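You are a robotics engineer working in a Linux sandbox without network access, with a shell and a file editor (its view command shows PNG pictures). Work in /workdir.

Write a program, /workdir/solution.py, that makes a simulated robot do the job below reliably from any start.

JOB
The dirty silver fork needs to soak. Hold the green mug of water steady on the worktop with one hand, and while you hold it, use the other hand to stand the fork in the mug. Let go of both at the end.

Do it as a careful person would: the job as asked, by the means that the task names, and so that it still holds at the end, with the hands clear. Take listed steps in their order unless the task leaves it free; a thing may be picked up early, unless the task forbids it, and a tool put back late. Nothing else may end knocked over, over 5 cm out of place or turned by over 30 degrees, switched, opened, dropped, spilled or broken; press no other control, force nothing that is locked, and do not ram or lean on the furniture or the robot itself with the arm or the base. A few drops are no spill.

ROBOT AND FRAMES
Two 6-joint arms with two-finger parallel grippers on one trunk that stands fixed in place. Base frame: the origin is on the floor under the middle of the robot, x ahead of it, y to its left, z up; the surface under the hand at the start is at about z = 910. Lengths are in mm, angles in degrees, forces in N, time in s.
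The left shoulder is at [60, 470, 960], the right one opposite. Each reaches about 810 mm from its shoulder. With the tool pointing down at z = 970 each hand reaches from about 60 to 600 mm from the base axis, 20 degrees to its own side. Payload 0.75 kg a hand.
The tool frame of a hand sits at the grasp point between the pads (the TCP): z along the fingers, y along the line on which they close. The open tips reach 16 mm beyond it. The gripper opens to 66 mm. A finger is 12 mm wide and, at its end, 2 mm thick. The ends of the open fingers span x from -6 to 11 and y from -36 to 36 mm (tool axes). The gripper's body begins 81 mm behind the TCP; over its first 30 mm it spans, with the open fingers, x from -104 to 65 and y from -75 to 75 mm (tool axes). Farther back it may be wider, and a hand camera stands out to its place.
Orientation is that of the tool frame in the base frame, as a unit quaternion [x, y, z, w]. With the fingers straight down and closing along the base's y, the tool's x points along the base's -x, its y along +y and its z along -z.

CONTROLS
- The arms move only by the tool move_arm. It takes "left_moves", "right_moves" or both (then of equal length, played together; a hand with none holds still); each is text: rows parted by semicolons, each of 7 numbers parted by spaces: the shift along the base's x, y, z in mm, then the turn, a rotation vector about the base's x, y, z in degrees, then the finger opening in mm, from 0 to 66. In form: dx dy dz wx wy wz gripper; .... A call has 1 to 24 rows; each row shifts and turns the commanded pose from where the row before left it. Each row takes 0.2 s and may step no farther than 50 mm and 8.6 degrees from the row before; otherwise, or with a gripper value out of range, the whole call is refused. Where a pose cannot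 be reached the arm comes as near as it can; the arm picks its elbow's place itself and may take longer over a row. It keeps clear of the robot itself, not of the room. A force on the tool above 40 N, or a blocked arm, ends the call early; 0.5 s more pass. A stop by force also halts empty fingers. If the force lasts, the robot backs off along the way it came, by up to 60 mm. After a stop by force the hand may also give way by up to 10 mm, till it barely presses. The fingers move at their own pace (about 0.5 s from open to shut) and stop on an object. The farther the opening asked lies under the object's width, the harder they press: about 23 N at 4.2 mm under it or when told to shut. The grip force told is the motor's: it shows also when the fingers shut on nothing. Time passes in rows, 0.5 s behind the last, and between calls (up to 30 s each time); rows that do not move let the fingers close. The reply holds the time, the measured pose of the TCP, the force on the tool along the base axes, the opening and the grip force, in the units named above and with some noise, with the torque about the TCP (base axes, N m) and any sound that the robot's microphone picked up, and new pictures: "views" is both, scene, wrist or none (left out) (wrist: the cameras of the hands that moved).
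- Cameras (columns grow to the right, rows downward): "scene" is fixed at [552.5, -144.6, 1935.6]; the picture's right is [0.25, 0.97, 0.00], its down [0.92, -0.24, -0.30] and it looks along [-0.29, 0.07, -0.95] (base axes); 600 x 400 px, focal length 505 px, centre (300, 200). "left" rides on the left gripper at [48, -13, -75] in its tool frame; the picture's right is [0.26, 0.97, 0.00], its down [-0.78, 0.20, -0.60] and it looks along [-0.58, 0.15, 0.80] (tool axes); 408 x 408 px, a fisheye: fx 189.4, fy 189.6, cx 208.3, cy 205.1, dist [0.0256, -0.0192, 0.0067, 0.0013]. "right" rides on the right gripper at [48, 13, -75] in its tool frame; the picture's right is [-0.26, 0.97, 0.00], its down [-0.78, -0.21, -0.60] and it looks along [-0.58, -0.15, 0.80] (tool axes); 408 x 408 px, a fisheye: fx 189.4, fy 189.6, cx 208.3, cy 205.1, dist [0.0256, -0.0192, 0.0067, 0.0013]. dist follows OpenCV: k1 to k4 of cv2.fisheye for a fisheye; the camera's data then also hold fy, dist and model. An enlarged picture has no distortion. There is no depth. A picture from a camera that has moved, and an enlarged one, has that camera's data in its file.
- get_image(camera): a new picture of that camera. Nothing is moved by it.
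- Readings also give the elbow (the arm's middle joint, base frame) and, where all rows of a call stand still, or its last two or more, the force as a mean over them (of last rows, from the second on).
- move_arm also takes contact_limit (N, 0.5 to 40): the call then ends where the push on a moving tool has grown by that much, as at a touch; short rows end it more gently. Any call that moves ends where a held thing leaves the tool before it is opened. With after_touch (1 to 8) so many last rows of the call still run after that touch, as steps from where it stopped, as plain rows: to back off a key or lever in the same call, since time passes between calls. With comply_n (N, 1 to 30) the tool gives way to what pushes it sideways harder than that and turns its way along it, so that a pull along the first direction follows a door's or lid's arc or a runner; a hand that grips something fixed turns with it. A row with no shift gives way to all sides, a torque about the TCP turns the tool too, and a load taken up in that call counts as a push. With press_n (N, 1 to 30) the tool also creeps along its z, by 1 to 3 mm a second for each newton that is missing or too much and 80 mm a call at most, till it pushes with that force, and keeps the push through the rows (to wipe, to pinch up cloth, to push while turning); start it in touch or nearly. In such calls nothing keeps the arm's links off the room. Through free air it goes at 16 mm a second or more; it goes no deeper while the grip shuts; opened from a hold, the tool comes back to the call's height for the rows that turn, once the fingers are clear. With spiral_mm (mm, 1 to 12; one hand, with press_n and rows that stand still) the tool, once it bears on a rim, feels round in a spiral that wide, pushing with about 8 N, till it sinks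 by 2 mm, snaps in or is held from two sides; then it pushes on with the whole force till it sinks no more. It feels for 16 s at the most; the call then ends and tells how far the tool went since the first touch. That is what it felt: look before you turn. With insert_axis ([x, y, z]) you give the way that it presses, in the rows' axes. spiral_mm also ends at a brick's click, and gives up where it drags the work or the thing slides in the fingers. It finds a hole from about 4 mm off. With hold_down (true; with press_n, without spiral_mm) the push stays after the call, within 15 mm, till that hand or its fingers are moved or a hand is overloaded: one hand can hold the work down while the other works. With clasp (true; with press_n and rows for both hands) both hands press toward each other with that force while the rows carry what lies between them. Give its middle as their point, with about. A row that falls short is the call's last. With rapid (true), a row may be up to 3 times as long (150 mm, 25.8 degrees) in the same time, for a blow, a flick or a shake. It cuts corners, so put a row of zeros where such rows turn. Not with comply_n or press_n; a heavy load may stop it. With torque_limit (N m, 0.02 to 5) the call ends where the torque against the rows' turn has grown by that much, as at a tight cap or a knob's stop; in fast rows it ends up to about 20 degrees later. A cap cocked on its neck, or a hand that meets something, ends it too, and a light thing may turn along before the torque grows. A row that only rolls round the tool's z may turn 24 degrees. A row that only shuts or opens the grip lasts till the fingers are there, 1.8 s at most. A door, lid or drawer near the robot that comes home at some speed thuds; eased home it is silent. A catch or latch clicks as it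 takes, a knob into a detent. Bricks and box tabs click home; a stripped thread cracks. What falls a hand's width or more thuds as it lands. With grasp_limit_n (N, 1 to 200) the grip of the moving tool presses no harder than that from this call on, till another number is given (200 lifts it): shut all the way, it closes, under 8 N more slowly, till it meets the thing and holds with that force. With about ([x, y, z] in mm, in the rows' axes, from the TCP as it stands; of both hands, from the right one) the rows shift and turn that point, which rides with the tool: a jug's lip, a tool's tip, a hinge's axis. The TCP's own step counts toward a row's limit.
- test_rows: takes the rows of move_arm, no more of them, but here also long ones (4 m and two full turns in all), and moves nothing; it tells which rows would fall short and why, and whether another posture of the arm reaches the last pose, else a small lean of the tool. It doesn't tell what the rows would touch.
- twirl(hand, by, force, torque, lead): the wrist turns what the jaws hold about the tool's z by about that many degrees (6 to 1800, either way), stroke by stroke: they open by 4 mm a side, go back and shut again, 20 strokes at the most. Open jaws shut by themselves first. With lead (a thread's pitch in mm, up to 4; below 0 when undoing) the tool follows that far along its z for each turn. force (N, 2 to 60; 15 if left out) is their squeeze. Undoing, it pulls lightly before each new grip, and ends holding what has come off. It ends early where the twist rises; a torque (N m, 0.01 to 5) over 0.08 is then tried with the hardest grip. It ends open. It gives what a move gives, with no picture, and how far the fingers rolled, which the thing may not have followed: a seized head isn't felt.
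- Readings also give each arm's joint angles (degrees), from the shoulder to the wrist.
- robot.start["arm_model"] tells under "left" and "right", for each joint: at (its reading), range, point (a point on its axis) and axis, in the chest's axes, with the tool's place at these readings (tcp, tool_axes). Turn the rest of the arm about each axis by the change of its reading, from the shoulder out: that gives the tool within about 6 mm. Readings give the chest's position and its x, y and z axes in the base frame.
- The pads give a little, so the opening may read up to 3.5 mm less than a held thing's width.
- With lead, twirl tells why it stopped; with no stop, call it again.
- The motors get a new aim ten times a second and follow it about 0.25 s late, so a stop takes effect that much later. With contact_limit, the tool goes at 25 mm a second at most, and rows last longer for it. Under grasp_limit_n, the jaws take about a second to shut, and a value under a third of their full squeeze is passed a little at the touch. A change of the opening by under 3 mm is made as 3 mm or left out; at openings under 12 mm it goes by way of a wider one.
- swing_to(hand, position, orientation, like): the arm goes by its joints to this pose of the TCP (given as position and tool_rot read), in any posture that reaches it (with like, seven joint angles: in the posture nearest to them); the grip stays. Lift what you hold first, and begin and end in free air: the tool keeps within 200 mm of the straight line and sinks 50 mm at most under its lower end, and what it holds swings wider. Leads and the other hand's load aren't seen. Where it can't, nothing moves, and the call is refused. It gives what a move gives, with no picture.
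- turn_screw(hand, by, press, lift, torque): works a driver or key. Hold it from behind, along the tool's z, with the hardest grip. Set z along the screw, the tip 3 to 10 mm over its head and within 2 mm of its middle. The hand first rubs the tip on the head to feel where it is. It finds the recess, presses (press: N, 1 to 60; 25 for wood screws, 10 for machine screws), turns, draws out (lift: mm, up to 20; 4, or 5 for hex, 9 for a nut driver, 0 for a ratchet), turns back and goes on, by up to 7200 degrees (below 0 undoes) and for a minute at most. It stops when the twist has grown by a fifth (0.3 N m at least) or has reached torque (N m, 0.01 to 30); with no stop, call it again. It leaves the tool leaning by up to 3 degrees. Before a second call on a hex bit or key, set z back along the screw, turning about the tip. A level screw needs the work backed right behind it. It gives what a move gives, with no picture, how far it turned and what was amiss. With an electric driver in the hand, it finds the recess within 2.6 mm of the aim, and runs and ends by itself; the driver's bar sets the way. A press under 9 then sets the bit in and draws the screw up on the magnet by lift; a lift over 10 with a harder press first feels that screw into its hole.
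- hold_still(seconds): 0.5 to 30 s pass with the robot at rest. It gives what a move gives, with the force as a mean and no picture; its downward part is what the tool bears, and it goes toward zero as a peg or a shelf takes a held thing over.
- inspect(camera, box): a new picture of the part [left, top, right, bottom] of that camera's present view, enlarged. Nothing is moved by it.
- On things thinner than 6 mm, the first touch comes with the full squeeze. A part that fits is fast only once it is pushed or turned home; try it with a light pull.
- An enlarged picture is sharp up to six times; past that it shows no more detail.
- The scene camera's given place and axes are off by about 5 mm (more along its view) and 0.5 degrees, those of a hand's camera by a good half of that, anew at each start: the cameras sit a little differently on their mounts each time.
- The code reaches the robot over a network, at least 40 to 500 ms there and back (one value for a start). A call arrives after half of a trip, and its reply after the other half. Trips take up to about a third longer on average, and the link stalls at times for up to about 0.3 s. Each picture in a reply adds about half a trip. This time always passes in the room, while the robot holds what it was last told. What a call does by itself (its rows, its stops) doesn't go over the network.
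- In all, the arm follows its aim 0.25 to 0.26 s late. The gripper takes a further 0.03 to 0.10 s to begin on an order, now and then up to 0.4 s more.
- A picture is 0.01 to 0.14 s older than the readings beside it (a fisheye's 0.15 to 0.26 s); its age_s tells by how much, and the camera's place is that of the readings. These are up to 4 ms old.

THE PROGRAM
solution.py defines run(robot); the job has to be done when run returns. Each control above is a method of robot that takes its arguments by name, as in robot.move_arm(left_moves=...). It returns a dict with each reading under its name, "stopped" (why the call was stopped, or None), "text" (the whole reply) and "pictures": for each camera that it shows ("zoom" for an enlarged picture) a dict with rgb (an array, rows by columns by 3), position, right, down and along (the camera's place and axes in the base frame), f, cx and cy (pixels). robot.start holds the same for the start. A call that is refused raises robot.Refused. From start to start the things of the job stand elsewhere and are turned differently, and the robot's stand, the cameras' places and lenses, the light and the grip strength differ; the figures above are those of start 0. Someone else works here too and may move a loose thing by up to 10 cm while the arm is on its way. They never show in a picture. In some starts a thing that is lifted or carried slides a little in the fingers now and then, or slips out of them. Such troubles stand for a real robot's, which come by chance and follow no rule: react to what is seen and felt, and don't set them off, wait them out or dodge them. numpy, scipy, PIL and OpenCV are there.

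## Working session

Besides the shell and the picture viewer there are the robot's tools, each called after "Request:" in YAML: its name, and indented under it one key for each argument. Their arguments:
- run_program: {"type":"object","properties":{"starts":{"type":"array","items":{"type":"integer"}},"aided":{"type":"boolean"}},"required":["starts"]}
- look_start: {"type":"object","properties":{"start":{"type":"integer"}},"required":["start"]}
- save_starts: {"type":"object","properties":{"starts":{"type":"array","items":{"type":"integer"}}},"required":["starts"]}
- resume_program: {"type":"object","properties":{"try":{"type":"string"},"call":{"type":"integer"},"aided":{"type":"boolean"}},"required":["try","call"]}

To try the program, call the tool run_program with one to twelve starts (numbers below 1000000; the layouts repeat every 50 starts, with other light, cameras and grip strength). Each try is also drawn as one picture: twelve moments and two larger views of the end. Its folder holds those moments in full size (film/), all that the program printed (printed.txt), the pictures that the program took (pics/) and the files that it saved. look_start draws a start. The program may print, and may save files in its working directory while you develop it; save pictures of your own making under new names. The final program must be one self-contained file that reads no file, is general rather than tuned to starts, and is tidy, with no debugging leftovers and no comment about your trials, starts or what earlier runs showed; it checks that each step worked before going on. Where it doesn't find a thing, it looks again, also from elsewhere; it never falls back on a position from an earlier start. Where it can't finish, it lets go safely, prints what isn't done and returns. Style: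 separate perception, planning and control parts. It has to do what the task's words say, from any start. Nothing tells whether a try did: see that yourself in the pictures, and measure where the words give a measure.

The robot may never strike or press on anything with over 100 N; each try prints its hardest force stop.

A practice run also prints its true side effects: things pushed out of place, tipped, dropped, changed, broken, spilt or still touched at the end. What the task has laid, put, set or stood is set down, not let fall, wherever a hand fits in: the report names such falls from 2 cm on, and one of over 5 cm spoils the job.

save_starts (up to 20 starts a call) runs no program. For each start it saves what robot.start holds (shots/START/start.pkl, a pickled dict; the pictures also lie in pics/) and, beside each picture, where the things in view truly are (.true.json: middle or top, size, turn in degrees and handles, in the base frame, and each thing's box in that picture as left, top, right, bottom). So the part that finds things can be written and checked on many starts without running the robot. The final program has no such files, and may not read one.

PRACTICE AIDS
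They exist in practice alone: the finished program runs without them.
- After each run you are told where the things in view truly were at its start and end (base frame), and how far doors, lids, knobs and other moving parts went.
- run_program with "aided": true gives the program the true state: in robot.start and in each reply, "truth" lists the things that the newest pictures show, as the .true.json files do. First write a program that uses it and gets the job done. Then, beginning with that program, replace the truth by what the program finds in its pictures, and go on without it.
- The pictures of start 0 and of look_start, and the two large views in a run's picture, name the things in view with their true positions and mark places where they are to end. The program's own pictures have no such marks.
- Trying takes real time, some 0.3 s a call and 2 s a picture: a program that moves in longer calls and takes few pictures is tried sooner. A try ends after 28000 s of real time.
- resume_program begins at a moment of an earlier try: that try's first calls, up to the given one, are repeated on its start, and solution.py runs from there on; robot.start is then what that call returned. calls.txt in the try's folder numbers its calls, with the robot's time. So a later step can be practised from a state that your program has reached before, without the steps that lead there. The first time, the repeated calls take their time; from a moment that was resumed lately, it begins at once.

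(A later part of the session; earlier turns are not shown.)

```bash
cd /workdir && cat src/00_head.py src/10_see.py
```

```text
"""Stand the dirty fork in the green mug while the other hand holds the mug steady.

Parts: shapes and geometry, perception (pictures to poses), planning (poses to grips and
paths), control (the arms), and the job, which checks each step before it takes the next.
Lengths are in mm, angles in degrees, forces in N; poses are 4 x 4 matrices in the base frame.
"""
import contextlib
import copy
import itertools
from collections import Counter
from dataclasses import dataclass

import cv2
import numpy as np
from scipy import ndimage
from scipy.linalg import block_diag
from scipy.spatial.transform import Rotation

HANDS = ("left", "right")
WORKTOP = 910.0
X, Y, Z = np.eye(3)


# ======================================================================================
# Geometry
# ======================================================================================

def unit(v):
    v = np.asarray(v, float)
    return v / np.maximum(np.linalg.norm(v, axis=-1, keepdims=True), 1e-9)


def wrap(angle):
    return (angle + 180.0) % 360.0 - 180.0


def heading(angle):
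    """The level unit vector that points this way."""
    a = np.radians(angle)
    return np.stack([np.cos(a), np.sin(a), np.zeros_like(a)], -1)


def bearing(v):
    return np.degrees(np.arctan2(v[..., 1], v[..., 0]))


def turn(rotvec):
    """The pose that turns by this rotation vector."""
    rotvec = np.asarray(rotvec, float)
    pose = np.tile(np.eye(4), rotvec.shape[:-1] + (1, 1))
    matrices = Rotation.from_rotvec(rotvec.reshape(-1, 3), degrees=True).as_matrix()
    pose[..., :3, :3] = matrices.reshape(rotvec.shape[:-1] + (3, 3))
    return pose


def about(axis, angle):
    return turn(np.asarray(angle, float)[..., None] * axis)


def shift(offset):
    offset = np.asarray(offset, float)
    pose = np.tile(np.eye(4), offset.shape[:-1] + (1, 1))
    pose[..., :3, 3] = offset
    return pose


def place(pose):
    return pose[..., :3, 3]


def carry(pose, points):
    """Points given in a pose's frame, in the frame that the pose is given in."""
    return np.asarray(points, float) @ np.swapaxes(pose[..., :3, :3], -1, -2) + place(pose)[..., None, :]


def spot(pose, point):
    return carry(pose, [point])[..., 0, :]


def inverse(pose):
    return np.linalg.inv(pose)


def gap(start, goal):
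    """The shift and the rotation vector, in base axes, that lead from one pose to another."""
    rotvec = Rotation.from_matrix(goal[:3, :3] @ start[:3, :3].T).as_rotvec(degrees=True)
    return np.concatenate([place(goal) - place(start), rotvec])


def nudge(pose, step):
    """The pose after a step such as gap() gives."""
    moved = turn(step[3:]) @ pose
    moved[:3, 3] = place(pose) + step[:3]
    return moved


def standing(x, y, yaw):
    """The pose of a thing that rests on the worktop."""
    return shift(np.stack(np.broadcast_arrays(x, y, WORKTOP), -1)) @ about(Z, yaw)


def grid(*values):
    """Every combination of the values, one array for each kind."""
    return np.array(list(itertools.product(*values)), float).T


# ======================================================================================
# Shapes
# ======================================================================================

# The mug's frame: origin under its middle, x toward the handle, z up.
MUG_RADIUS, MUG_FOOT_RADIUS, MUG_BORE = 39.3, 37.8, 35.3
MUG_HEIGHT, MUG_FLOOR = 95.0, 6.0
HANDLE_WIDTH, HANDLE_THICKNESS = 14.0, 7.5
HANDLE_LINE = np.array([(r, 0.0, z) for r, z in [
    (42, 78.5), (47, 81), (54, 82), (60, 80), (65.5, 76), (70, 70), (72.5, 63), (73, 56),
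    (72, 48.5), (69, 40), (64.5, 32.5), (58.5, 26), (51, 21), (43, 18)]])

# The fork's frame as it lies face up: origin under its middle, x toward the tines, z up.
# Its profile: x, the height of the blade and half its width.
FORK_PROFILE = np.array([
    (-97.5, 1.5, 1.5), (-95, 1.5, 4.3), (-90, 1.5, 5.6), (-80, 1.8, 5.4), (-60, 3.4, 4.9),
    (-45, 5.3, 4.5), (-27, 7.5, 3.9), (-5, 10.5, 2.9), (5, 11.8, 2.5), (15, 12.4, 2.9),
    (20, 12.2, 4.0), (25, 11.3, 6.1), (30, 10.0, 8.3), (35, 8.2, 10.3), (40, 6.2, 11.6),
    (47, 3.7, 12.3), (55, 1.8, 12.2), (62, 1.3, 12.1), (68, 2.2, 12.0), (75, 5.2, 11.8),
    (85, 11.8, 11.5), (97.5, 20.8, 11.0)])
FORK_END = 97.5
FORK_TIP = np.array([FORK_END, 0.0, 20.8])
FORK_RISE = 5.7  # by how much the line from the handle's end to the tips rises


def fork_height(x):
    return np.interp(x, FORK_PROFILE[:, 0], FORK_PROFILE[:, 1])


def fork_half_width(x):
    return np.interp(x, FORK_PROFILE[:, 0], FORK_PROFILE[:, 2])


def fork_points(x, y=0.0):
    x, y = np.broadcast_arrays(np.asarray(x, float), y)
    return np.stack([x, y, fork_height(x)], -1)


def resting_on(*feet):
    """The pose of a fork that rests on three points, given anticlockwise from above, in the
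    frame of its footprint: on the worktop under its neck, with x along its handle."""
    a, b, c = np.array(feet, float)
    up, (butt, neck) = unit(np.cross(b - a, c - a)), fork_points([-80, 0])
    side = unit(np.cross(up, neck - butt))
    footprint = shift(neck - (neck - a) @ up * up)
    footprint[:3, :3] = np.column_stack([np.cross(side, up), side, up])
    return inverse(footprint)


# How the fork may lie: face up, face down, or on either edge.
LIES = (np.eye(4), resting_on((-97, 0, 2.4), (97, 11, 21.7), (97, -11, 21.7)),
        resting_on((-90, 5.6, 1.5), (55, 12.2, 1.8), (97, 11, 20.8)),
        resting_on((-90, -5.6, 1.5), (97, -11, 20.8), (55, -12.2, 1.8)))


@dataclass
class Lying:
    """A fork on the worktop: its footprint, and how much speaks for each of the ways to lie."""
    footprint: np.ndarray
    evidence: tuple = (0.12, 0.0, 0.0, 0.0)

    @property
    def lie(self):
        return LIES[np.argmax(self.evidence)]

    @property
    def pose(self):
        return self.footprint @ self.lie


def fork_balls():
    """Balls (x, y, z, radius) that cover the fork."""
    x = np.linspace(-92, 88, 11)
    return np.column_stack([fork_points(x), np.maximum(fork_half_width(x), 5.0)])


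# The tool's frame is the robot's: z along the fingers, y along the line on which they close.
OPEN = 66.0
TIP_REACH, TIP_HALF_WIDTH = 16.0, 6.0
FINGER_SECTIONS = [  # z, half the distance of the two balls, their radius
    (11, 4.0, 3.0), (2, 6.0, 4.5), (-8, 7.0, 6.3), (-20, 8.5, 8.5), (-36, 11.0, 11.5),
    (-54, 15.0, 13.0), (-72, 9.0, 13.0)]
FINGER_BALLS = 4 * len(FINGER_SECTIONS)


def hand_balls(hand, opening):
    """Balls (x, y, z, radius) that cover a gripper: first the fingers, from the tips on."""
    fingers = [(sx * x, sy * (opening / 2 + 0.85 * r), z, r)
               for z, x, r in FINGER_SECTIONS for sx in (-1, 1) for sy in (-1, 1)]
    rail = [(x, y, -96, 21) for x in (-10, 10) for y in (-58, -29, 0, 29, 58)]
    cameras = [(-88, 0, -116, 32), (-50, 0, -118, 22), (53, 13 if hand == "right" else -13, -78, 15)]
    wrist = [(0, 0, -135, 38), (0, 0, -170, 38), (0, 0, -200, 40)]
    return np.array(fingers + rail + cameras + wrist, float)


def carry_balls(pose, balls):
    centres = carry(pose, balls[:, :3])
    return np.concatenate([centres, np.broadcast_to(balls[:, 3:], centres.shape[:-1] + (1,))], -1)


# ======================================================================================
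# Perception
# ======================================================================================

def blur(image, sigma):
    return cv2.GaussianBlur(image, (0, 0), sigma, borderType=cv2.BORDER_REPLICATE)


def slopes(image, sigma):
    """How much the image changes over sigma pixels, to the right and downward."""
    smooth = blur(image, sigma)
    return [cv2.Sobel(smooth, -1, *way, scale=sigma / 8) for way in ((1, 0), (0, 1))]


def peaks(image, sigma):
    """By how much the image stands out from what is round it."""
    return blur(image, sigma) - blur(image, 3 * sigma)


class View:
    """A picture with its camera."""

    def __init__(self, picture):
        self.eye = np.array(picture["position"], float)
        self.axes = np.array([picture["right"], picture["down"], picture["along"]], float)
        self.focal = np.array([picture["f"], picture.get("fy", picture["f"])], float)
        self.centre = np.array([picture["cx"], picture["cy"]], float)
        self.dist = picture.get("dist")
        self.size = np.array(picture["rgb"].shape[1::-1])
        red, green, blue = cv2.split(np.log(blur(picture["rgb"].astype(np.float32), 0.7) + 10))
        self.light, self.redness, self.warmth = (red + green + blue) / 3, red - green, red - blue
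        self.green = np.clip((green - np.maximum(red, blue) - 0.02) / 0.2, 0, 1)
        self.tinge = green - 0.6 * red - 0.4 * blue

    def moved(self, pose):
        """The same picture with its camera carried by this pose."""
        view = copy.copy(self)
        view.eye, view.axes = spot(pose, self.eye), self.axes @ pose[:3, :3].T
        return view

    def pixels(self, points):
        local = ((np.asarray(points) - self.eye) @ self.axes.T).astype(np.float32)
        across, along = local[..., :2], local[..., 2:]
        if self.dist is None:
            across = across / np.maximum(along, 1e-3)
        else:
            radius = np.maximum(np.hypot(across[..., :1], across[..., 1:]), 1e-6)
            angle = np.arctan2(radius, along)
            across = across / radius * angle * np.polyval([*self.dist[::-1], 1], np.minimum(angle, 1.5) ** 2)
        return (across * self.focal + self.centre).astype(np.float32)

    def shows(self, points):
        pixels = self.pixels(points)
        in_lens = self.dist is None or np.linalg.norm(pixels - self.centre, axis=-1) < 0.52 * self.size[0]
        return np.all((pixels > 1) & (pixels < self.size - 2), -1) & in_lens

    def scale(self, point):
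        """Pixels to a mm at this point."""
        side = unit(np.cross(point - self.eye, self.axes[1]))
        return float(np.linalg.norm(self.pixels(point + side) - self.pixels(point)))

    def directions(self, points, ways):
        """How these ways from the points run in the picture, as complex numbers of length 1."""
        return unit(self.pixels(points + 0.5 * ways) - self.pixels(points)) @ [1, 1j]

    def sample(self, image, points, blend=cv2.INTER_LINEAR):
        """The image's values at a table of points; 0 outside it."""
        return cv2.remap(image, self.pixels(points), None, blend)

    def edges(self, scale):
        """Two layers that hold the edges' doubled angle, whichever side is the darker; 1 for a clear edge."""
        gx, gy = slopes(self.light, max(0.35 * scale, 0.8))
        return np.dstack([gx * gx - gy * gy, 2 * gx * gy]) / (gx * gx + gy * gy + 0.02 ** 2)[..., None]

    def hull(self, points):
        return cv2.convexHull(self.pixels(points).astype(np.int32))

    def cover(self, balls):
        """A mask of the pixels that these balls hide."""
        mask = np.zeros(self.light.shape, np.uint8)
        around = unit(grid(*3 * [(-1, -0.4, 0.4, 1)]).T)
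        for ball in balls:
            if (ball[:3] - self.eye) @ self.axes[2] > ball[3]:
                cv2.fillConvexPoly(mask, self.hull(ball[:3] + ball[3] * around), 1)
        return mask

    def box(self, points, margin):
        """The part of the picture that holds the points and so many mm round them; None if few are in it."""
        shown = points[self.shows(points)]
        if len(shown) < 0.2 * len(points):
            return None
        pixels, pad = self.pixels(shown), min(margin * self.scale(shown.mean(0)), 1.3 * margin)
        low, high = np.clip([pixels.min(0) - pad, pixels.max(0) + pad], 0, self.size)
        return [int(v) for v in (*low, *high)]


class ForkSigns:
    """What tells of the fork in a view: its edges, the red-brown dirt on its tines, its grey handle."""

    TINES = np.array([-10.3, -3.45, 3.45, 10.3])
    DIRT = fork_points(74.0)

    def __init__(self, view, near, grey=0.15):
        self.view, self.scale, self.grey = view, view.scale(near), grey
        self.edges = view.edges(self.scale)
        self.dirt = np.clip(view.redness, 0.06, 0.42) / 0.1
        self.dull = np.clip(view.warmth, 0.0, 0.35) / -0.04

    def image(self, fuzz):
        sigma = max(fuzz * self.scale, 0.6)
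        return np.dstack([blur(self.edges, sigma) * (1 + 0.4 * max(sigma - 1, 0)),
                          peaks(self.dirt, max(sigma, 1.2 * self.scale)),
                          peaks(self.dull, max(sigma, 2.5 * self.scale))])

    def marks(self, pose):
        """Points on the fork, and the weight of each of the image's layers at them."""
        x, side = grid(np.r_[-96.5, -95:20:5.0, 20:51:2.5], (-1, 1))
        outline = fork_points(x, side * fork_half_width(x))
        ways = fork_points(x + 1, side * fork_half_width(x + 1)) - outline
        x, y = grid(np.arange(52, 97, 5.5), self.TINES)
        tines, rising = fork_points(x, y), fork_points(x + 1, y) - fork_points(x, y)
        lines = np.concatenate([outline, [fork_points(-FORK_END)], tines + 1.2 * Y, tines - 1.2 * Y])
        ways = np.concatenate([ways, [Y], rising, rising])
        share = np.r_[np.full(len(outline), 0.75 / len(outline)), 0.05, np.full(2 * len(tines), 0.1 / len(tines))]
        turned = -share * self.view.directions(carry(pose, lines), ways @ pose[:3, :3].T) ** 2
        clean, handle = fork_points(*grid((33, 38), (-6, 0, 6))), fork_points(np.arange(-92, 42, 7.0))
        dirty = np.r_[np.full(len(tines), 0.8 / len(tines)), np.full(len(clean), -0.2 / len(clean))]
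        weights = block_diag(np.column_stack([turned.real, turned.imag]), dirty[:, None],
                             np.full((len(handle), 1), self.grey / len(handle)))
        return np.concatenate([lines, tines, clean, handle]), weights


class MugSigns:
    """What tells of the mug's body in a view: the outline of its green wall and the green line round its rim."""

    def __init__(self, view, near):
        self.view, self.scale = view, view.scale(near)
        cast = min(np.percentile(view.tinge[view.light >= np.median(view.light)], 35), 0.05)
        self.green = np.clip((view.tinge - cast - 0.02) / 0.17, 0, 1).astype(np.float32)

    def image(self, fuzz):
        sigma = max(fuzz * self.scale, 0.7)
        line = 3 * peaks(self.green, max(sigma, 1.2 * self.scale))
        return np.dstack([*(2.5 * slope for slope in slopes(self.green, sigma)), line])

    def marks(self, pose):
        eye = spot(inverse(pose), self.view.eye)
        toward, half = bearing(eye), np.degrees(np.arccos(MUG_RADIUS / max(np.hypot(*eye[:2]), MUG_RADIUS + 1)))
        near, far = heading(toward + half * np.linspace(-1, 1, 24)), heading(toward + np.linspace(half, 360 - half, 24))
        rises = np.linspace(8, MUG_HEIGHT - 4, 16)[:, None] * Z
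        top = (MUG_HEIGHT - 0.5) * Z
        left, right = (MUG_RADIUS * near[k] + rises for k in (0, -1))
        # Each stretch of the outline runs with the green on its right in the picture.
        stretches = [left, MUG_FOOT_RADIUS * near[::-1] + Z, right[::-1], (MUG_RADIUS - 1) * near + top]
        lines = np.concatenate([(s[1:] + s[:-1]) / 2 for s in stretches])
        ways = np.concatenate([np.diff(s, axis=0) for s in stretches])
        seen = carry(pose, lines)
        lengths = np.linalg.norm(np.cross(ways, unit(lines - eye)), axis=1)
        inward = 1j * self.view.directions(seen, unit(ways) @ pose[:3, :3].T) * lengths
        ring = (MUG_RADIUS - 0.8) * far + top
        open_top = np.clip((eye[2] - MUG_HEIGHT) / np.hypot(*eye[:2]) - 0.2, 0, 1)
        weights = block_diag(np.column_stack([inward.real, inward.imag]),
                             np.full((len(ring), 1), open_top * np.radians(360 - 2 * half) * MUG_RADIUS / len(ring)))
        return np.concatenate([lines, ring]), weights / np.linalg.norm(weights, axis=1).sum()


def match(signs, image, marks, poses):
    """How well the picture agrees with the thing at each of the poses, for each layer of the image."""
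    points, weights = marks
    return (signs.view.sample(image, carry(poses, points)) * weights).sum(1)


def fit(signs, poser, spread, fuzzes=(4, 4, 2.5, 2.5, 1.5, 1.5, 1, 1, 0.6, 0.6, 0.6), first=8000):
    """The pose at which a thing agrees best with its signs in some views, and how well, by view and layer.

    poser makes poses of rows of numbers, which are expected to lie about 0 with this spread."""
    random = np.random.default_rng(0)
    spread = np.asarray(spread, float)
    tried, best, images = 1.2 * random.normal(size=(first, len(spread))), np.zeros((1, len(spread))), {}
    for fuzz in fuzzes:
        if fuzz not in images:
            images[fuzz] = [one.image(fuzz) for one in signs]
        likeliest, poses = poser(best[:1] * spread)[0], poser(tried * spread)
        layers = np.stack([match(one, image, one.marks(likeliest), poses)
                           for one, image in zip(signs, images[fuzz])], 1)
        order = np.argsort(0.006 * (tried ** 2).sum(1) - layers.sum((1, 2)))[:40]
        best = tried[order]
        a, b, c = best[random.integers(len(best), size=(3, 700))]
        tried = np.concatenate([best, a + 0.5 * (b - c) + 0.03 * fuzz * random.normal(size=a.shape)])
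    return poser(best[:8].mean(0, keepdims=True) * spread)[0], layers[order[0]]


def near_pose(pose, pivot=(0.0, 0.0, 0.0)):
    """A poser for shifts along, and turns about, a pose's own axes."""
    return lambda rows: pose @ shift(pivot + rows[:, :3]) @ turn(rows[:, 3:]) @ shift(-np.asarray(pivot))


def fit_mug(view, mug, spread, lift=0.0, tilt=0.0, known_turn=True):
    """The mug's pose in a view, looked for near this pose, and how well its body and its handle are seen."""
    signs = MugSigns(view, spot(mug, 70 * Z))
    fuzzes = ((4, 4, 2.5, 2.5) if tilt else (1.5,)) + (1.5, 1.5, 1, 1, 0.6, 0.6)
    body, layers = fit([signs], near_pose(mug, 70 * Z), (spread, spread, lift, tilt, tilt, 0), fuzzes, 12000)

    circle = MUG_RADIUS * heading(np.arange(0, 360, 10.0))
    hull = view.hull(carry(body, np.concatenate([circle, circle + MUG_HEIGHT * Z])))
    outline = cv2.polylines(np.ones_like(view.green), [hull], True, 0, int(4 * signs.scale) + 1)
    beyond = cv2.fillConvexPoly(outline * (2 * view.green - 1), hull, 0)
    edges = blur(view.edges(signs.scale) * outline[..., None], signs.scale)

    turns = np.arange(-15, 15.1, 0.5) if known_turn else np.arange(0, 360.0)
    poses = body @ about(Z, turns)
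    line = carry(poses, HANDLE_LINE)
    middle, ways = line[:, 1:-1], unit(line[:, 2:] - line[:, :-2])
    side = unit(np.cross(ways, middle - view.eye))
    broad = np.sum(side * poses[:, None, :3, 1], -1, keepdims=True) ** 2
    half = side / 2 * np.sqrt(broad * HANDLE_WIDTH ** 2 + (1 - broad) * HANDLE_THICKNESS ** 2)
    green = np.mean([view.sample(beyond, middle + k * half) for k in (-0.8, 0, 0.8)], (0, 2))
    edge = np.mean([view.sample(edges, middle + k * half) @ [1, -1j] * -view.directions(middle, ways) ** 2
                    for k in (-1, 1)], (0, 2)).real
    best = np.argmax(green + edge - known_turn * 0.03 * (turns / 5) ** 2)
    return poses[best], layers.sum(), green[best] + edge[best]


def fit_fork(view, fork, spread, twist, lift=0.0, tilt=0.0):
    """The lying fork in a view, looked for near this one, and how well its outline and its dirt are seen."""
    signs, poser = ForkSigns(view, place(fork.footprint)), near_pose(fork.footprint)
    fits = [fit([signs], lambda rows: poser(rows) @ lie, (spread, spread, lift, tilt, tilt, twist)) for lie in LIES]
    evidence = np.add(fork.evidence, [layers[0, :3].sum() for _, layers in fits])
    pose, (layers,) = fits[evidence.argmax()]
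    return Lying(pose @ inverse(LIES[evidence.argmax()]), tuple(evidence)), layers[:2].sum(), layers[2]


def fit_held_fork(view, held):
    """The fork's pose in the tool, after it may have slid or swung in the fingers, and how well it is seen."""
    pinch = spot(inverse(held), 10 * Z)
    signs = ForkSigns(view, spot(held, 30 * X), grey=0)
    pose, (layers,) = fit([signs], near_pose(held, pinch), (9, 2, 2.5, 2, 5, 1.5))
    return pose, layers[:2].sum(), layers[2]


def fit_raised_fork(views, fork, spread, tilt):
    """The pose of the fork in the air, looked for near this pose, and how well each view shows it there."""
    signs = [ForkSigns(view, spot(fork, ForkSigns.DIRT), grey=0) for view in views]
    foot = shift(spot(fork, ForkSigns.DIRT))
    poser = lambda rows: foot @ shift(rows[:, :3]) @ turn(rows[:, 3:]) @ inverse(foot) @ fork
    pose, layers = fit(signs, poser, (*spread, tilt, tilt, tilt), (6, 4, 4, 2.5, 2.5, 1.5, 1.5, 1, 1, 0.6, 0.6))
    return pose, layers[:, :2].sum(1), layers[:, 2]


def scan(signs, groups, cap):
    """The best score and pose of all, over some views; each group holds poses that are turned about alike."""
    images = [one.image(2.5) for one in signs]
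    scores = [sum(np.minimum(match(one, image, one.marks(poses[len(poses) // 2]), poses), cap).sum(1)
                  for one, image in zip(signs, images)) for poses in groups]
    group = np.argmax([score.max() for score in scores])
    return scores[group].max(), groups[group][scores[group].argmax()]


def leans_on_rim(view, mug):
    """Whether the white and green line of the mug's rim, seen from above, is broken in just one place."""
    ways = np.arange(360.0)
    ring = np.arange(MUG_BORE + 0.7, MUG_RADIUS + 1, 0.5)[:, None, None] * heading(ways) + MUG_HEIGHT * Z
    strip = view.sample(np.dstack([view.light, 3 * view.tinge]), carry(mug, ring))
    strip -= strip.mean(0)
    usual = ndimage.median_filter(strip, (1, 41, 1), mode="wrap")
    whole = ndimage.uniform_filter1d((strip * usual).sum((0, 2)) / (1e-6 + (usual ** 2).sum((0, 2))), 5, mode="wrap")
    gaps = wrap(ways[whole < 0.35] - ways[whole.argmin()])
    return len(gaps) > 0 and np.ptp(gaps) < 60


def fit_standing_fork(views, mug):
    """The pose of a fork that leans in the mug, and how well each view shows its outline and its dirt."""
    signs = [ForkSigns(view, spot(mug, 60 * Z), grey=0) for view in views]
    for one, view in zip(signs, views):
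        rim = view.hull(carry(mug, (MUG_BORE + 2) * heading(np.arange(0, 360, 10.0)) + MUG_HEIGHT * Z))
        of_mug = cv2.polylines((view.green > 0.5).astype(np.uint8), [rim], True, 1, int(4 * one.scale) + 1)
        one.edges[ndimage.binary_dilation(of_mug, iterations=int(2 * one.scale) + 1)] = 0
    ahead, aside, lean = grid((-30, -23, -16), (-8, -4, 0, 4, 8), (24, 29, 34, 39, 44))
    leaning = shift(np.column_stack([ahead, aside, 0 * lean + MUG_FLOOR + 2])) @ about(Y, lean)
    upright = about(Y, 90.0 + FORK_RISE) @ shift(-FORK_TIP)
    _, fork = scan(signs, [mug @ about(Z, toward) @ leaning @ about(Z, facing) @ upright
                           for toward, facing in grid(np.arange(0, 360, 3), (0, 180)).T], [1, 1, 0.15, 0])
    pose, layers = fit(signs, near_pose(fork), (3, 3, 3, 8, 2, 2), (2.5, 1.5, 1.5, 1, 1, 0.6, 0.6))
    return pose, layers[:, :2].sum(1), layers[:, 2]
```

```bash
cd /workdir && cat src/12_map.py src/20_eyes.py
```

```text
# ---- Looking over the whole worktop ---------------------------------------------------

CELL = 4.0
MAP_X, MAP_Y = np.arange(120, 901, CELL), np.arange(-760, 761, CELL)


def level(height):
    """The points of the worktop's map, at this height above it."""
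    return np.stack(np.broadcast_arrays(MAP_X[:, None], MAP_Y, WORKTOP + height), -1)


def disc(radius):
    return cv2.getStructuringElement(cv2.MORPH_ELLIPSE, (2 * int(radius + 0.5) + 1,) * 2)


def open_worktop(view, known=0):
    """A mask of the smooth, evenly coloured stretch of worktop; what is known already counts as part of it."""
    points = level(0)[(MAP_X > 320) & (MAP_X < 580)][:, np.abs(MAP_Y) < 420]
    colours = view.sample(np.dstack([view.light, view.redness, view.warmth]), points)[view.shows(points)]
    light, redness, warmth = np.median(colours[colours[:, 0] > np.percentile(colours[:, 0], 80) - 0.5], 0)
    marked = ((np.hypot(*slopes(view.light, 1.0)) > 0.045) | (np.hypot(*slopes(view.warmth, 1.2)) > 0.028)
              | (view.light < light - 0.7)
              | (blur(view.warmth, 1.5) < warmth - 0.03) & (blur(view.light, 1.5) < light - 0.05)
              | (np.abs(blur(view.redness, 1.2) - redness) > 0.06) & (view.light < light + 0.15))
    scale = view.scale(points[view.shows(points)].mean(0))
    patches = ndimage.label(marked & (known == 0))[0]
    plain = (patches == 0) | (np.bincount(patches.ravel())[patches] < 60 * scale ** 2)
    stretches = ndimage.label(cv2.morphologyEx(plain.astype(np.uint8), cv2.MORPH_OPEN, disc(14 * scale)))[0]
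    in_reach = view.sample(stretches.astype(np.float32), points, cv2.INTER_NEAREST).astype(int)
    sizes = np.bincount(in_reach.ravel(), minlength=2)
    return (stretches == 1 + sizes[1:].argmax()).astype(np.uint8)


def summits(points, values, least, count):
    """The points at the highest summits of a map, within the robot's reach."""
    values = np.where((points[..., 0] < 760) & (np.abs(points[..., 1]) < 600), values, 0)
    found = (values == ndimage.maximum_filter(values, 17)) & (values > least)
    return points[found][np.argsort(-values[found])[:count]]


def mug_guesses(view):
    """Poses near which the mug may stand: where the view is green, the nearest to the robot's middle first."""
    points = level(65)
    found = summits(points, blur(view.sample(view.green, points) * view.shows(points), 6), 0.03, 6)
    return [standing(x, y, 0.0) for x, y, _ in sorted(found, key=lambda p: np.hypot(p[0] - 400, p[1]))[:3]]


def fork_guesses(view):
    """Poses near which the fork may lie: a red-brown patch on the worktop with a handle to it, the likeliest first."""
    points = level(7)
    shown = view.shows(points)
    redness = view.sample(blur(np.clip(view.redness, 0.02, 0.35), 1.0), points)
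    redness = peaks(np.where(shown, redness, np.median(redness[shown])), 2)
    bare = cv2.filter2D(view.sample(open_worktop(view), points), cv2.CV_32F, disc(12) / disc(12).sum())
    x, y = grid((-6, -3, 0, 3, 6), (-6, -3, 0, 3, 6))
    guesses = []
    for patch in summits(points, redness * (bare > 0.2), 0.005, 6):
        score, pose = scan([ForkSigns(view, patch)], [standing(patch[0] + x, patch[1] + y, yaw) @ shift(-66 * X)
                                                      for yaw in np.arange(0, 360, 4.0)], 0.25)
        beside = carry(pose, fork_points(*grid(np.arange(-95, 96, 10), (-26, 26))))
        sides = bare[map_index(beside)].reshape(-1, 2).mean(0)
        if sides.min() > 0.22:
            guesses.append((score + 0.5 * sides.mean(), pose))
    return [pose for score, pose in sorted(guesses, key=lambda item: -item[0])[:3]]


def map_index(points):
    return tuple(np.clip(np.rint((points[..., k] - axis[0]) / CELL), 0, len(axis) - 1).astype(int)
                 for k, axis in enumerate((MAP_X, MAP_Y)))


class Worktop:
    """What else stands on the worktop. Whatever is narrow is taken to be low, the rest to be as
    tall as the pictures allow, and large things to overhang their foot. Later views, lined up
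    by the mug, fill in what the earlier ones don't show."""

    HEIGHTS = np.array([20.0, 50.0, 80.0, 105.0, 130.0])

    def __init__(self, views, robot, mug, fork):
        circle = np.column_stack([26 * heading(np.arange(0, 360, 30.0)), np.full(12, 22.0)])
        body = np.concatenate([circle + [0, 0, z, 0] for z in (5, 30, 55, 82)])
        handle = np.column_stack([HANDLE_LINE, np.full(len(HANDLE_LINE), 15.0)])
        known = np.concatenate([carry_balls(mug, np.concatenate([body, handle])),
                                carry_balls(fork, fork_balls() + [0, 0, 0, 9])])
        heights, seen = np.full(level(0).shape[:2], self.HEIGHTS[-1]), np.zeros(level(0).shape[:2], bool)
        for view in views:
            hidden = view.cover(robot + [0, 0, 0, 12])
            there, body, _ = fit_mug(view, mug, 22)
            view = view.moved(shift(place(mug) - place(there))) if body > 0.24 else view
            bare = open_worktop(view, view.cover(known) | hidden) & (1 - hidden)
            column = np.cumprod([1 - view.sample(bare, level(h)) for h in (0, *self.HEIGHTS[:-1])], 0)
            new = ~seen & view.shows(level(0)) & (view.sample(hidden, level(0)) == 0)
            heights[new], seen = (column * self.HEIGHTS[:, None, None]).max(0)[new], seen | new
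        free = seen & (heights == 0)
        self.front = np.median(MAP_X[free[:, np.abs(MAP_Y) < 250].argmax(0)])
        heights[MAP_X < self.front + 20] = 0
        broad, large = (cv2.dilate(cv2.erode(np.uint8(heights > 0), disc(core / CELL)), disc(reach / CELL))
                        for core, reach in ((30, 30), (105, 200)))
        heights = np.where(broad, heights, np.minimum(heights, self.HEIGHTS[0]))
        heights = np.maximum(heights, cv2.dilate(heights * large, disc(28 / CELL)))
        self.free = ndimage.distance_transform_edt(free, CELL)
        self.distances = np.dstack([ndimage.distance_transform_edt(heights < h, CELL) for h in self.HEIGHTS])

    def room(self, balls):
        """How much bare worktop there is round these balls."""
        return (self.free[map_index(balls)] - balls[..., 3]).min(-1)

    def headroom(self, balls):
        """How far these balls are from the nearest thing."""
        above = np.maximum(balls[..., 2:3] - WORKTOP - self.HEIGHTS, 0)
        return (np.hypot(self.distances[map_index(balls)], above).min(-1) - balls[..., 3]).min(-1)


# ---- Taking pictures and judging them ------------------------------------------------

def mug_outline(mug):
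    ring = MUG_RADIUS * heading(np.arange(0, 360, 30.0))
    return carry(mug, np.concatenate([ring, ring + MUG_HEIGHT * Z, HANDLE_LINE[::3]]))


def fork_outline(fork, start=-FORK_END):
    return carry(fork, fork_points(*grid(np.linspace(start, FORK_END, 20), (-6, 6))))


class Eyes:
    """Finds the mug and the fork. What a hand's camera finds is given as that arm's readings
    have it, errors included, so that the arm can go there by them. None: it isn't seen."""

    def __init__(self, robot, arms):
        self.robot, self.arms = robot, arms
        self.cameras = {name: View(picture) for name, picture in robot.start["pictures"].items()}
        for hand, arm in arms.items():
            self.cameras[hand] = self.cameras[hand].moved(inverse(arm.pose))

    def picture(self, camera):
        return View(self.robot.get_image(camera=camera)["pictures"][camera])

    def zoom(self, camera, points, margin):
        view = self.cameras[camera]
        box = (view if camera == "scene" else view.moved(self.arms[camera].pose)).box(points, margin)
        return box and View(self.robot.inspect(camera=camera, box=box)["pictures"]["zoom"])

    def find_mug(self, views):
        for camera, view in views.items():
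            for guess in mug_guesses(view):
                zoom = self.zoom(camera, mug_outline(guess)[:24], 80)
                if zoom:
                    mug, body, handle = fit_mug(zoom, guess, 32, known_turn=False)
                    if body > 0.2 and handle > 0.2:
                        return mug
        return None

    def find_fork(self, views, mug):
        for camera, view in views.items():
            for guess in fork_guesses(view):
                zoom = self.zoom(camera, fork_outline(guess), 30)
                if zoom:
                    fork, outline, dirt = fit_fork(zoom, Lying(guess), 8, 5)
                    beside_mug = mug_clearance(carry_balls(fork.pose, fork_balls()), mug) > -20
                    if outline > 0.38 and dirt > 0.14 and beside_mug:
                        return fork
        return None

    def mug_near(self, camera, mug, also=np.zeros((0, 3))):
        """The mug, near where it was, and a view of it and of some more points, put right by where it was."""
        view = self.zoom(camera, np.concatenate([mug_outline(mug), also]), 28)
        if view:
            pose, body, _ = fit_mug(view, mug, 14) if camera == "scene" else fit_mug(view, mug, 14, 9, 2.5)
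            if body > 0.24:
                return pose, view.moved(mug @ inverse(pose))
        return None, view

    def fork_from_hand(self, hand, fork, doubt):
        """The lying fork in a hand's camera, near where it was; doubt is 1 for a first look.

        One view tells little of distance, so the fork is put back along the line of sight
        most of the way to the worktop's height."""
        view = self.zoom(hand, fork_outline(fork.pose), 35 * doubt)
        if view:
            seen, outline, dirt = fit_fork(view, fork, 16 * doubt, 5 * doubt, 9 * doubt, 2.5 * doubt)
            if outline > 0.4 and (dirt > 0.08 or not view.shows(spot(seen.pose, ForkSigns.DIRT))):
                sight, depth = place(seen.footprint) - view.eye, WORKTOP - place(seen.footprint)[2]
                return Lying(shift(0.65 * depth * sight / sight[2]) @ seen.footprint, seen.evidence)
        return None

    def fork_in_hand(self, hand, held):
        """The fork's pose in the tool as it is now, or as it was if the camera doesn't show it with its tines."""
        view = self.zoom(hand, fork_outline(self.arms[hand].pose @ held), 18)
        if view:
            view.eye, view.axes = self.cameras[hand].eye, self.cameras[hand].axes
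            pose, outline, dirt = fit_held_fork(view, held)
            if outline > 0.42 and dirt > 0.25:
                return pose
        return held

    def fork_over_mug(self, views, fork):
        """The fork in the air, from views that agree on where the mug stands, the one from above first.

        It has to show from two sides or, when many have been tried, at least from above."""
        pose, outline, dirt = fit_raised_fork(views, fork, (13, 13, 11), 3)
        shown = (dirt > 0.04) & (outline + np.minimum(dirt, 0.25) > 0.4)
        sights = unit(spot(pose, FORK_TIP) - np.array([view.eye for view in views]))[shown]
        two_sides = (np.abs(sights @ sights.T) < np.cos(np.radians(25))).any()
        return pose if two_sides or (len(views) > 3 and shown[0]) else None

    def fork_stands(self, views, mug):
        """Whether the fork stands in the mug: it leans on the rim in the first view, from above, or its shape shows."""
        if leans_on_rim(views[0], mug):
            return True
        _, outline, dirt = fit_standing_fork(views, mug)
        shown = outline + np.minimum(dirt, 0.15)
        return shown[0] > 0.4 or (shown > 0.18).sum() >= 2
```

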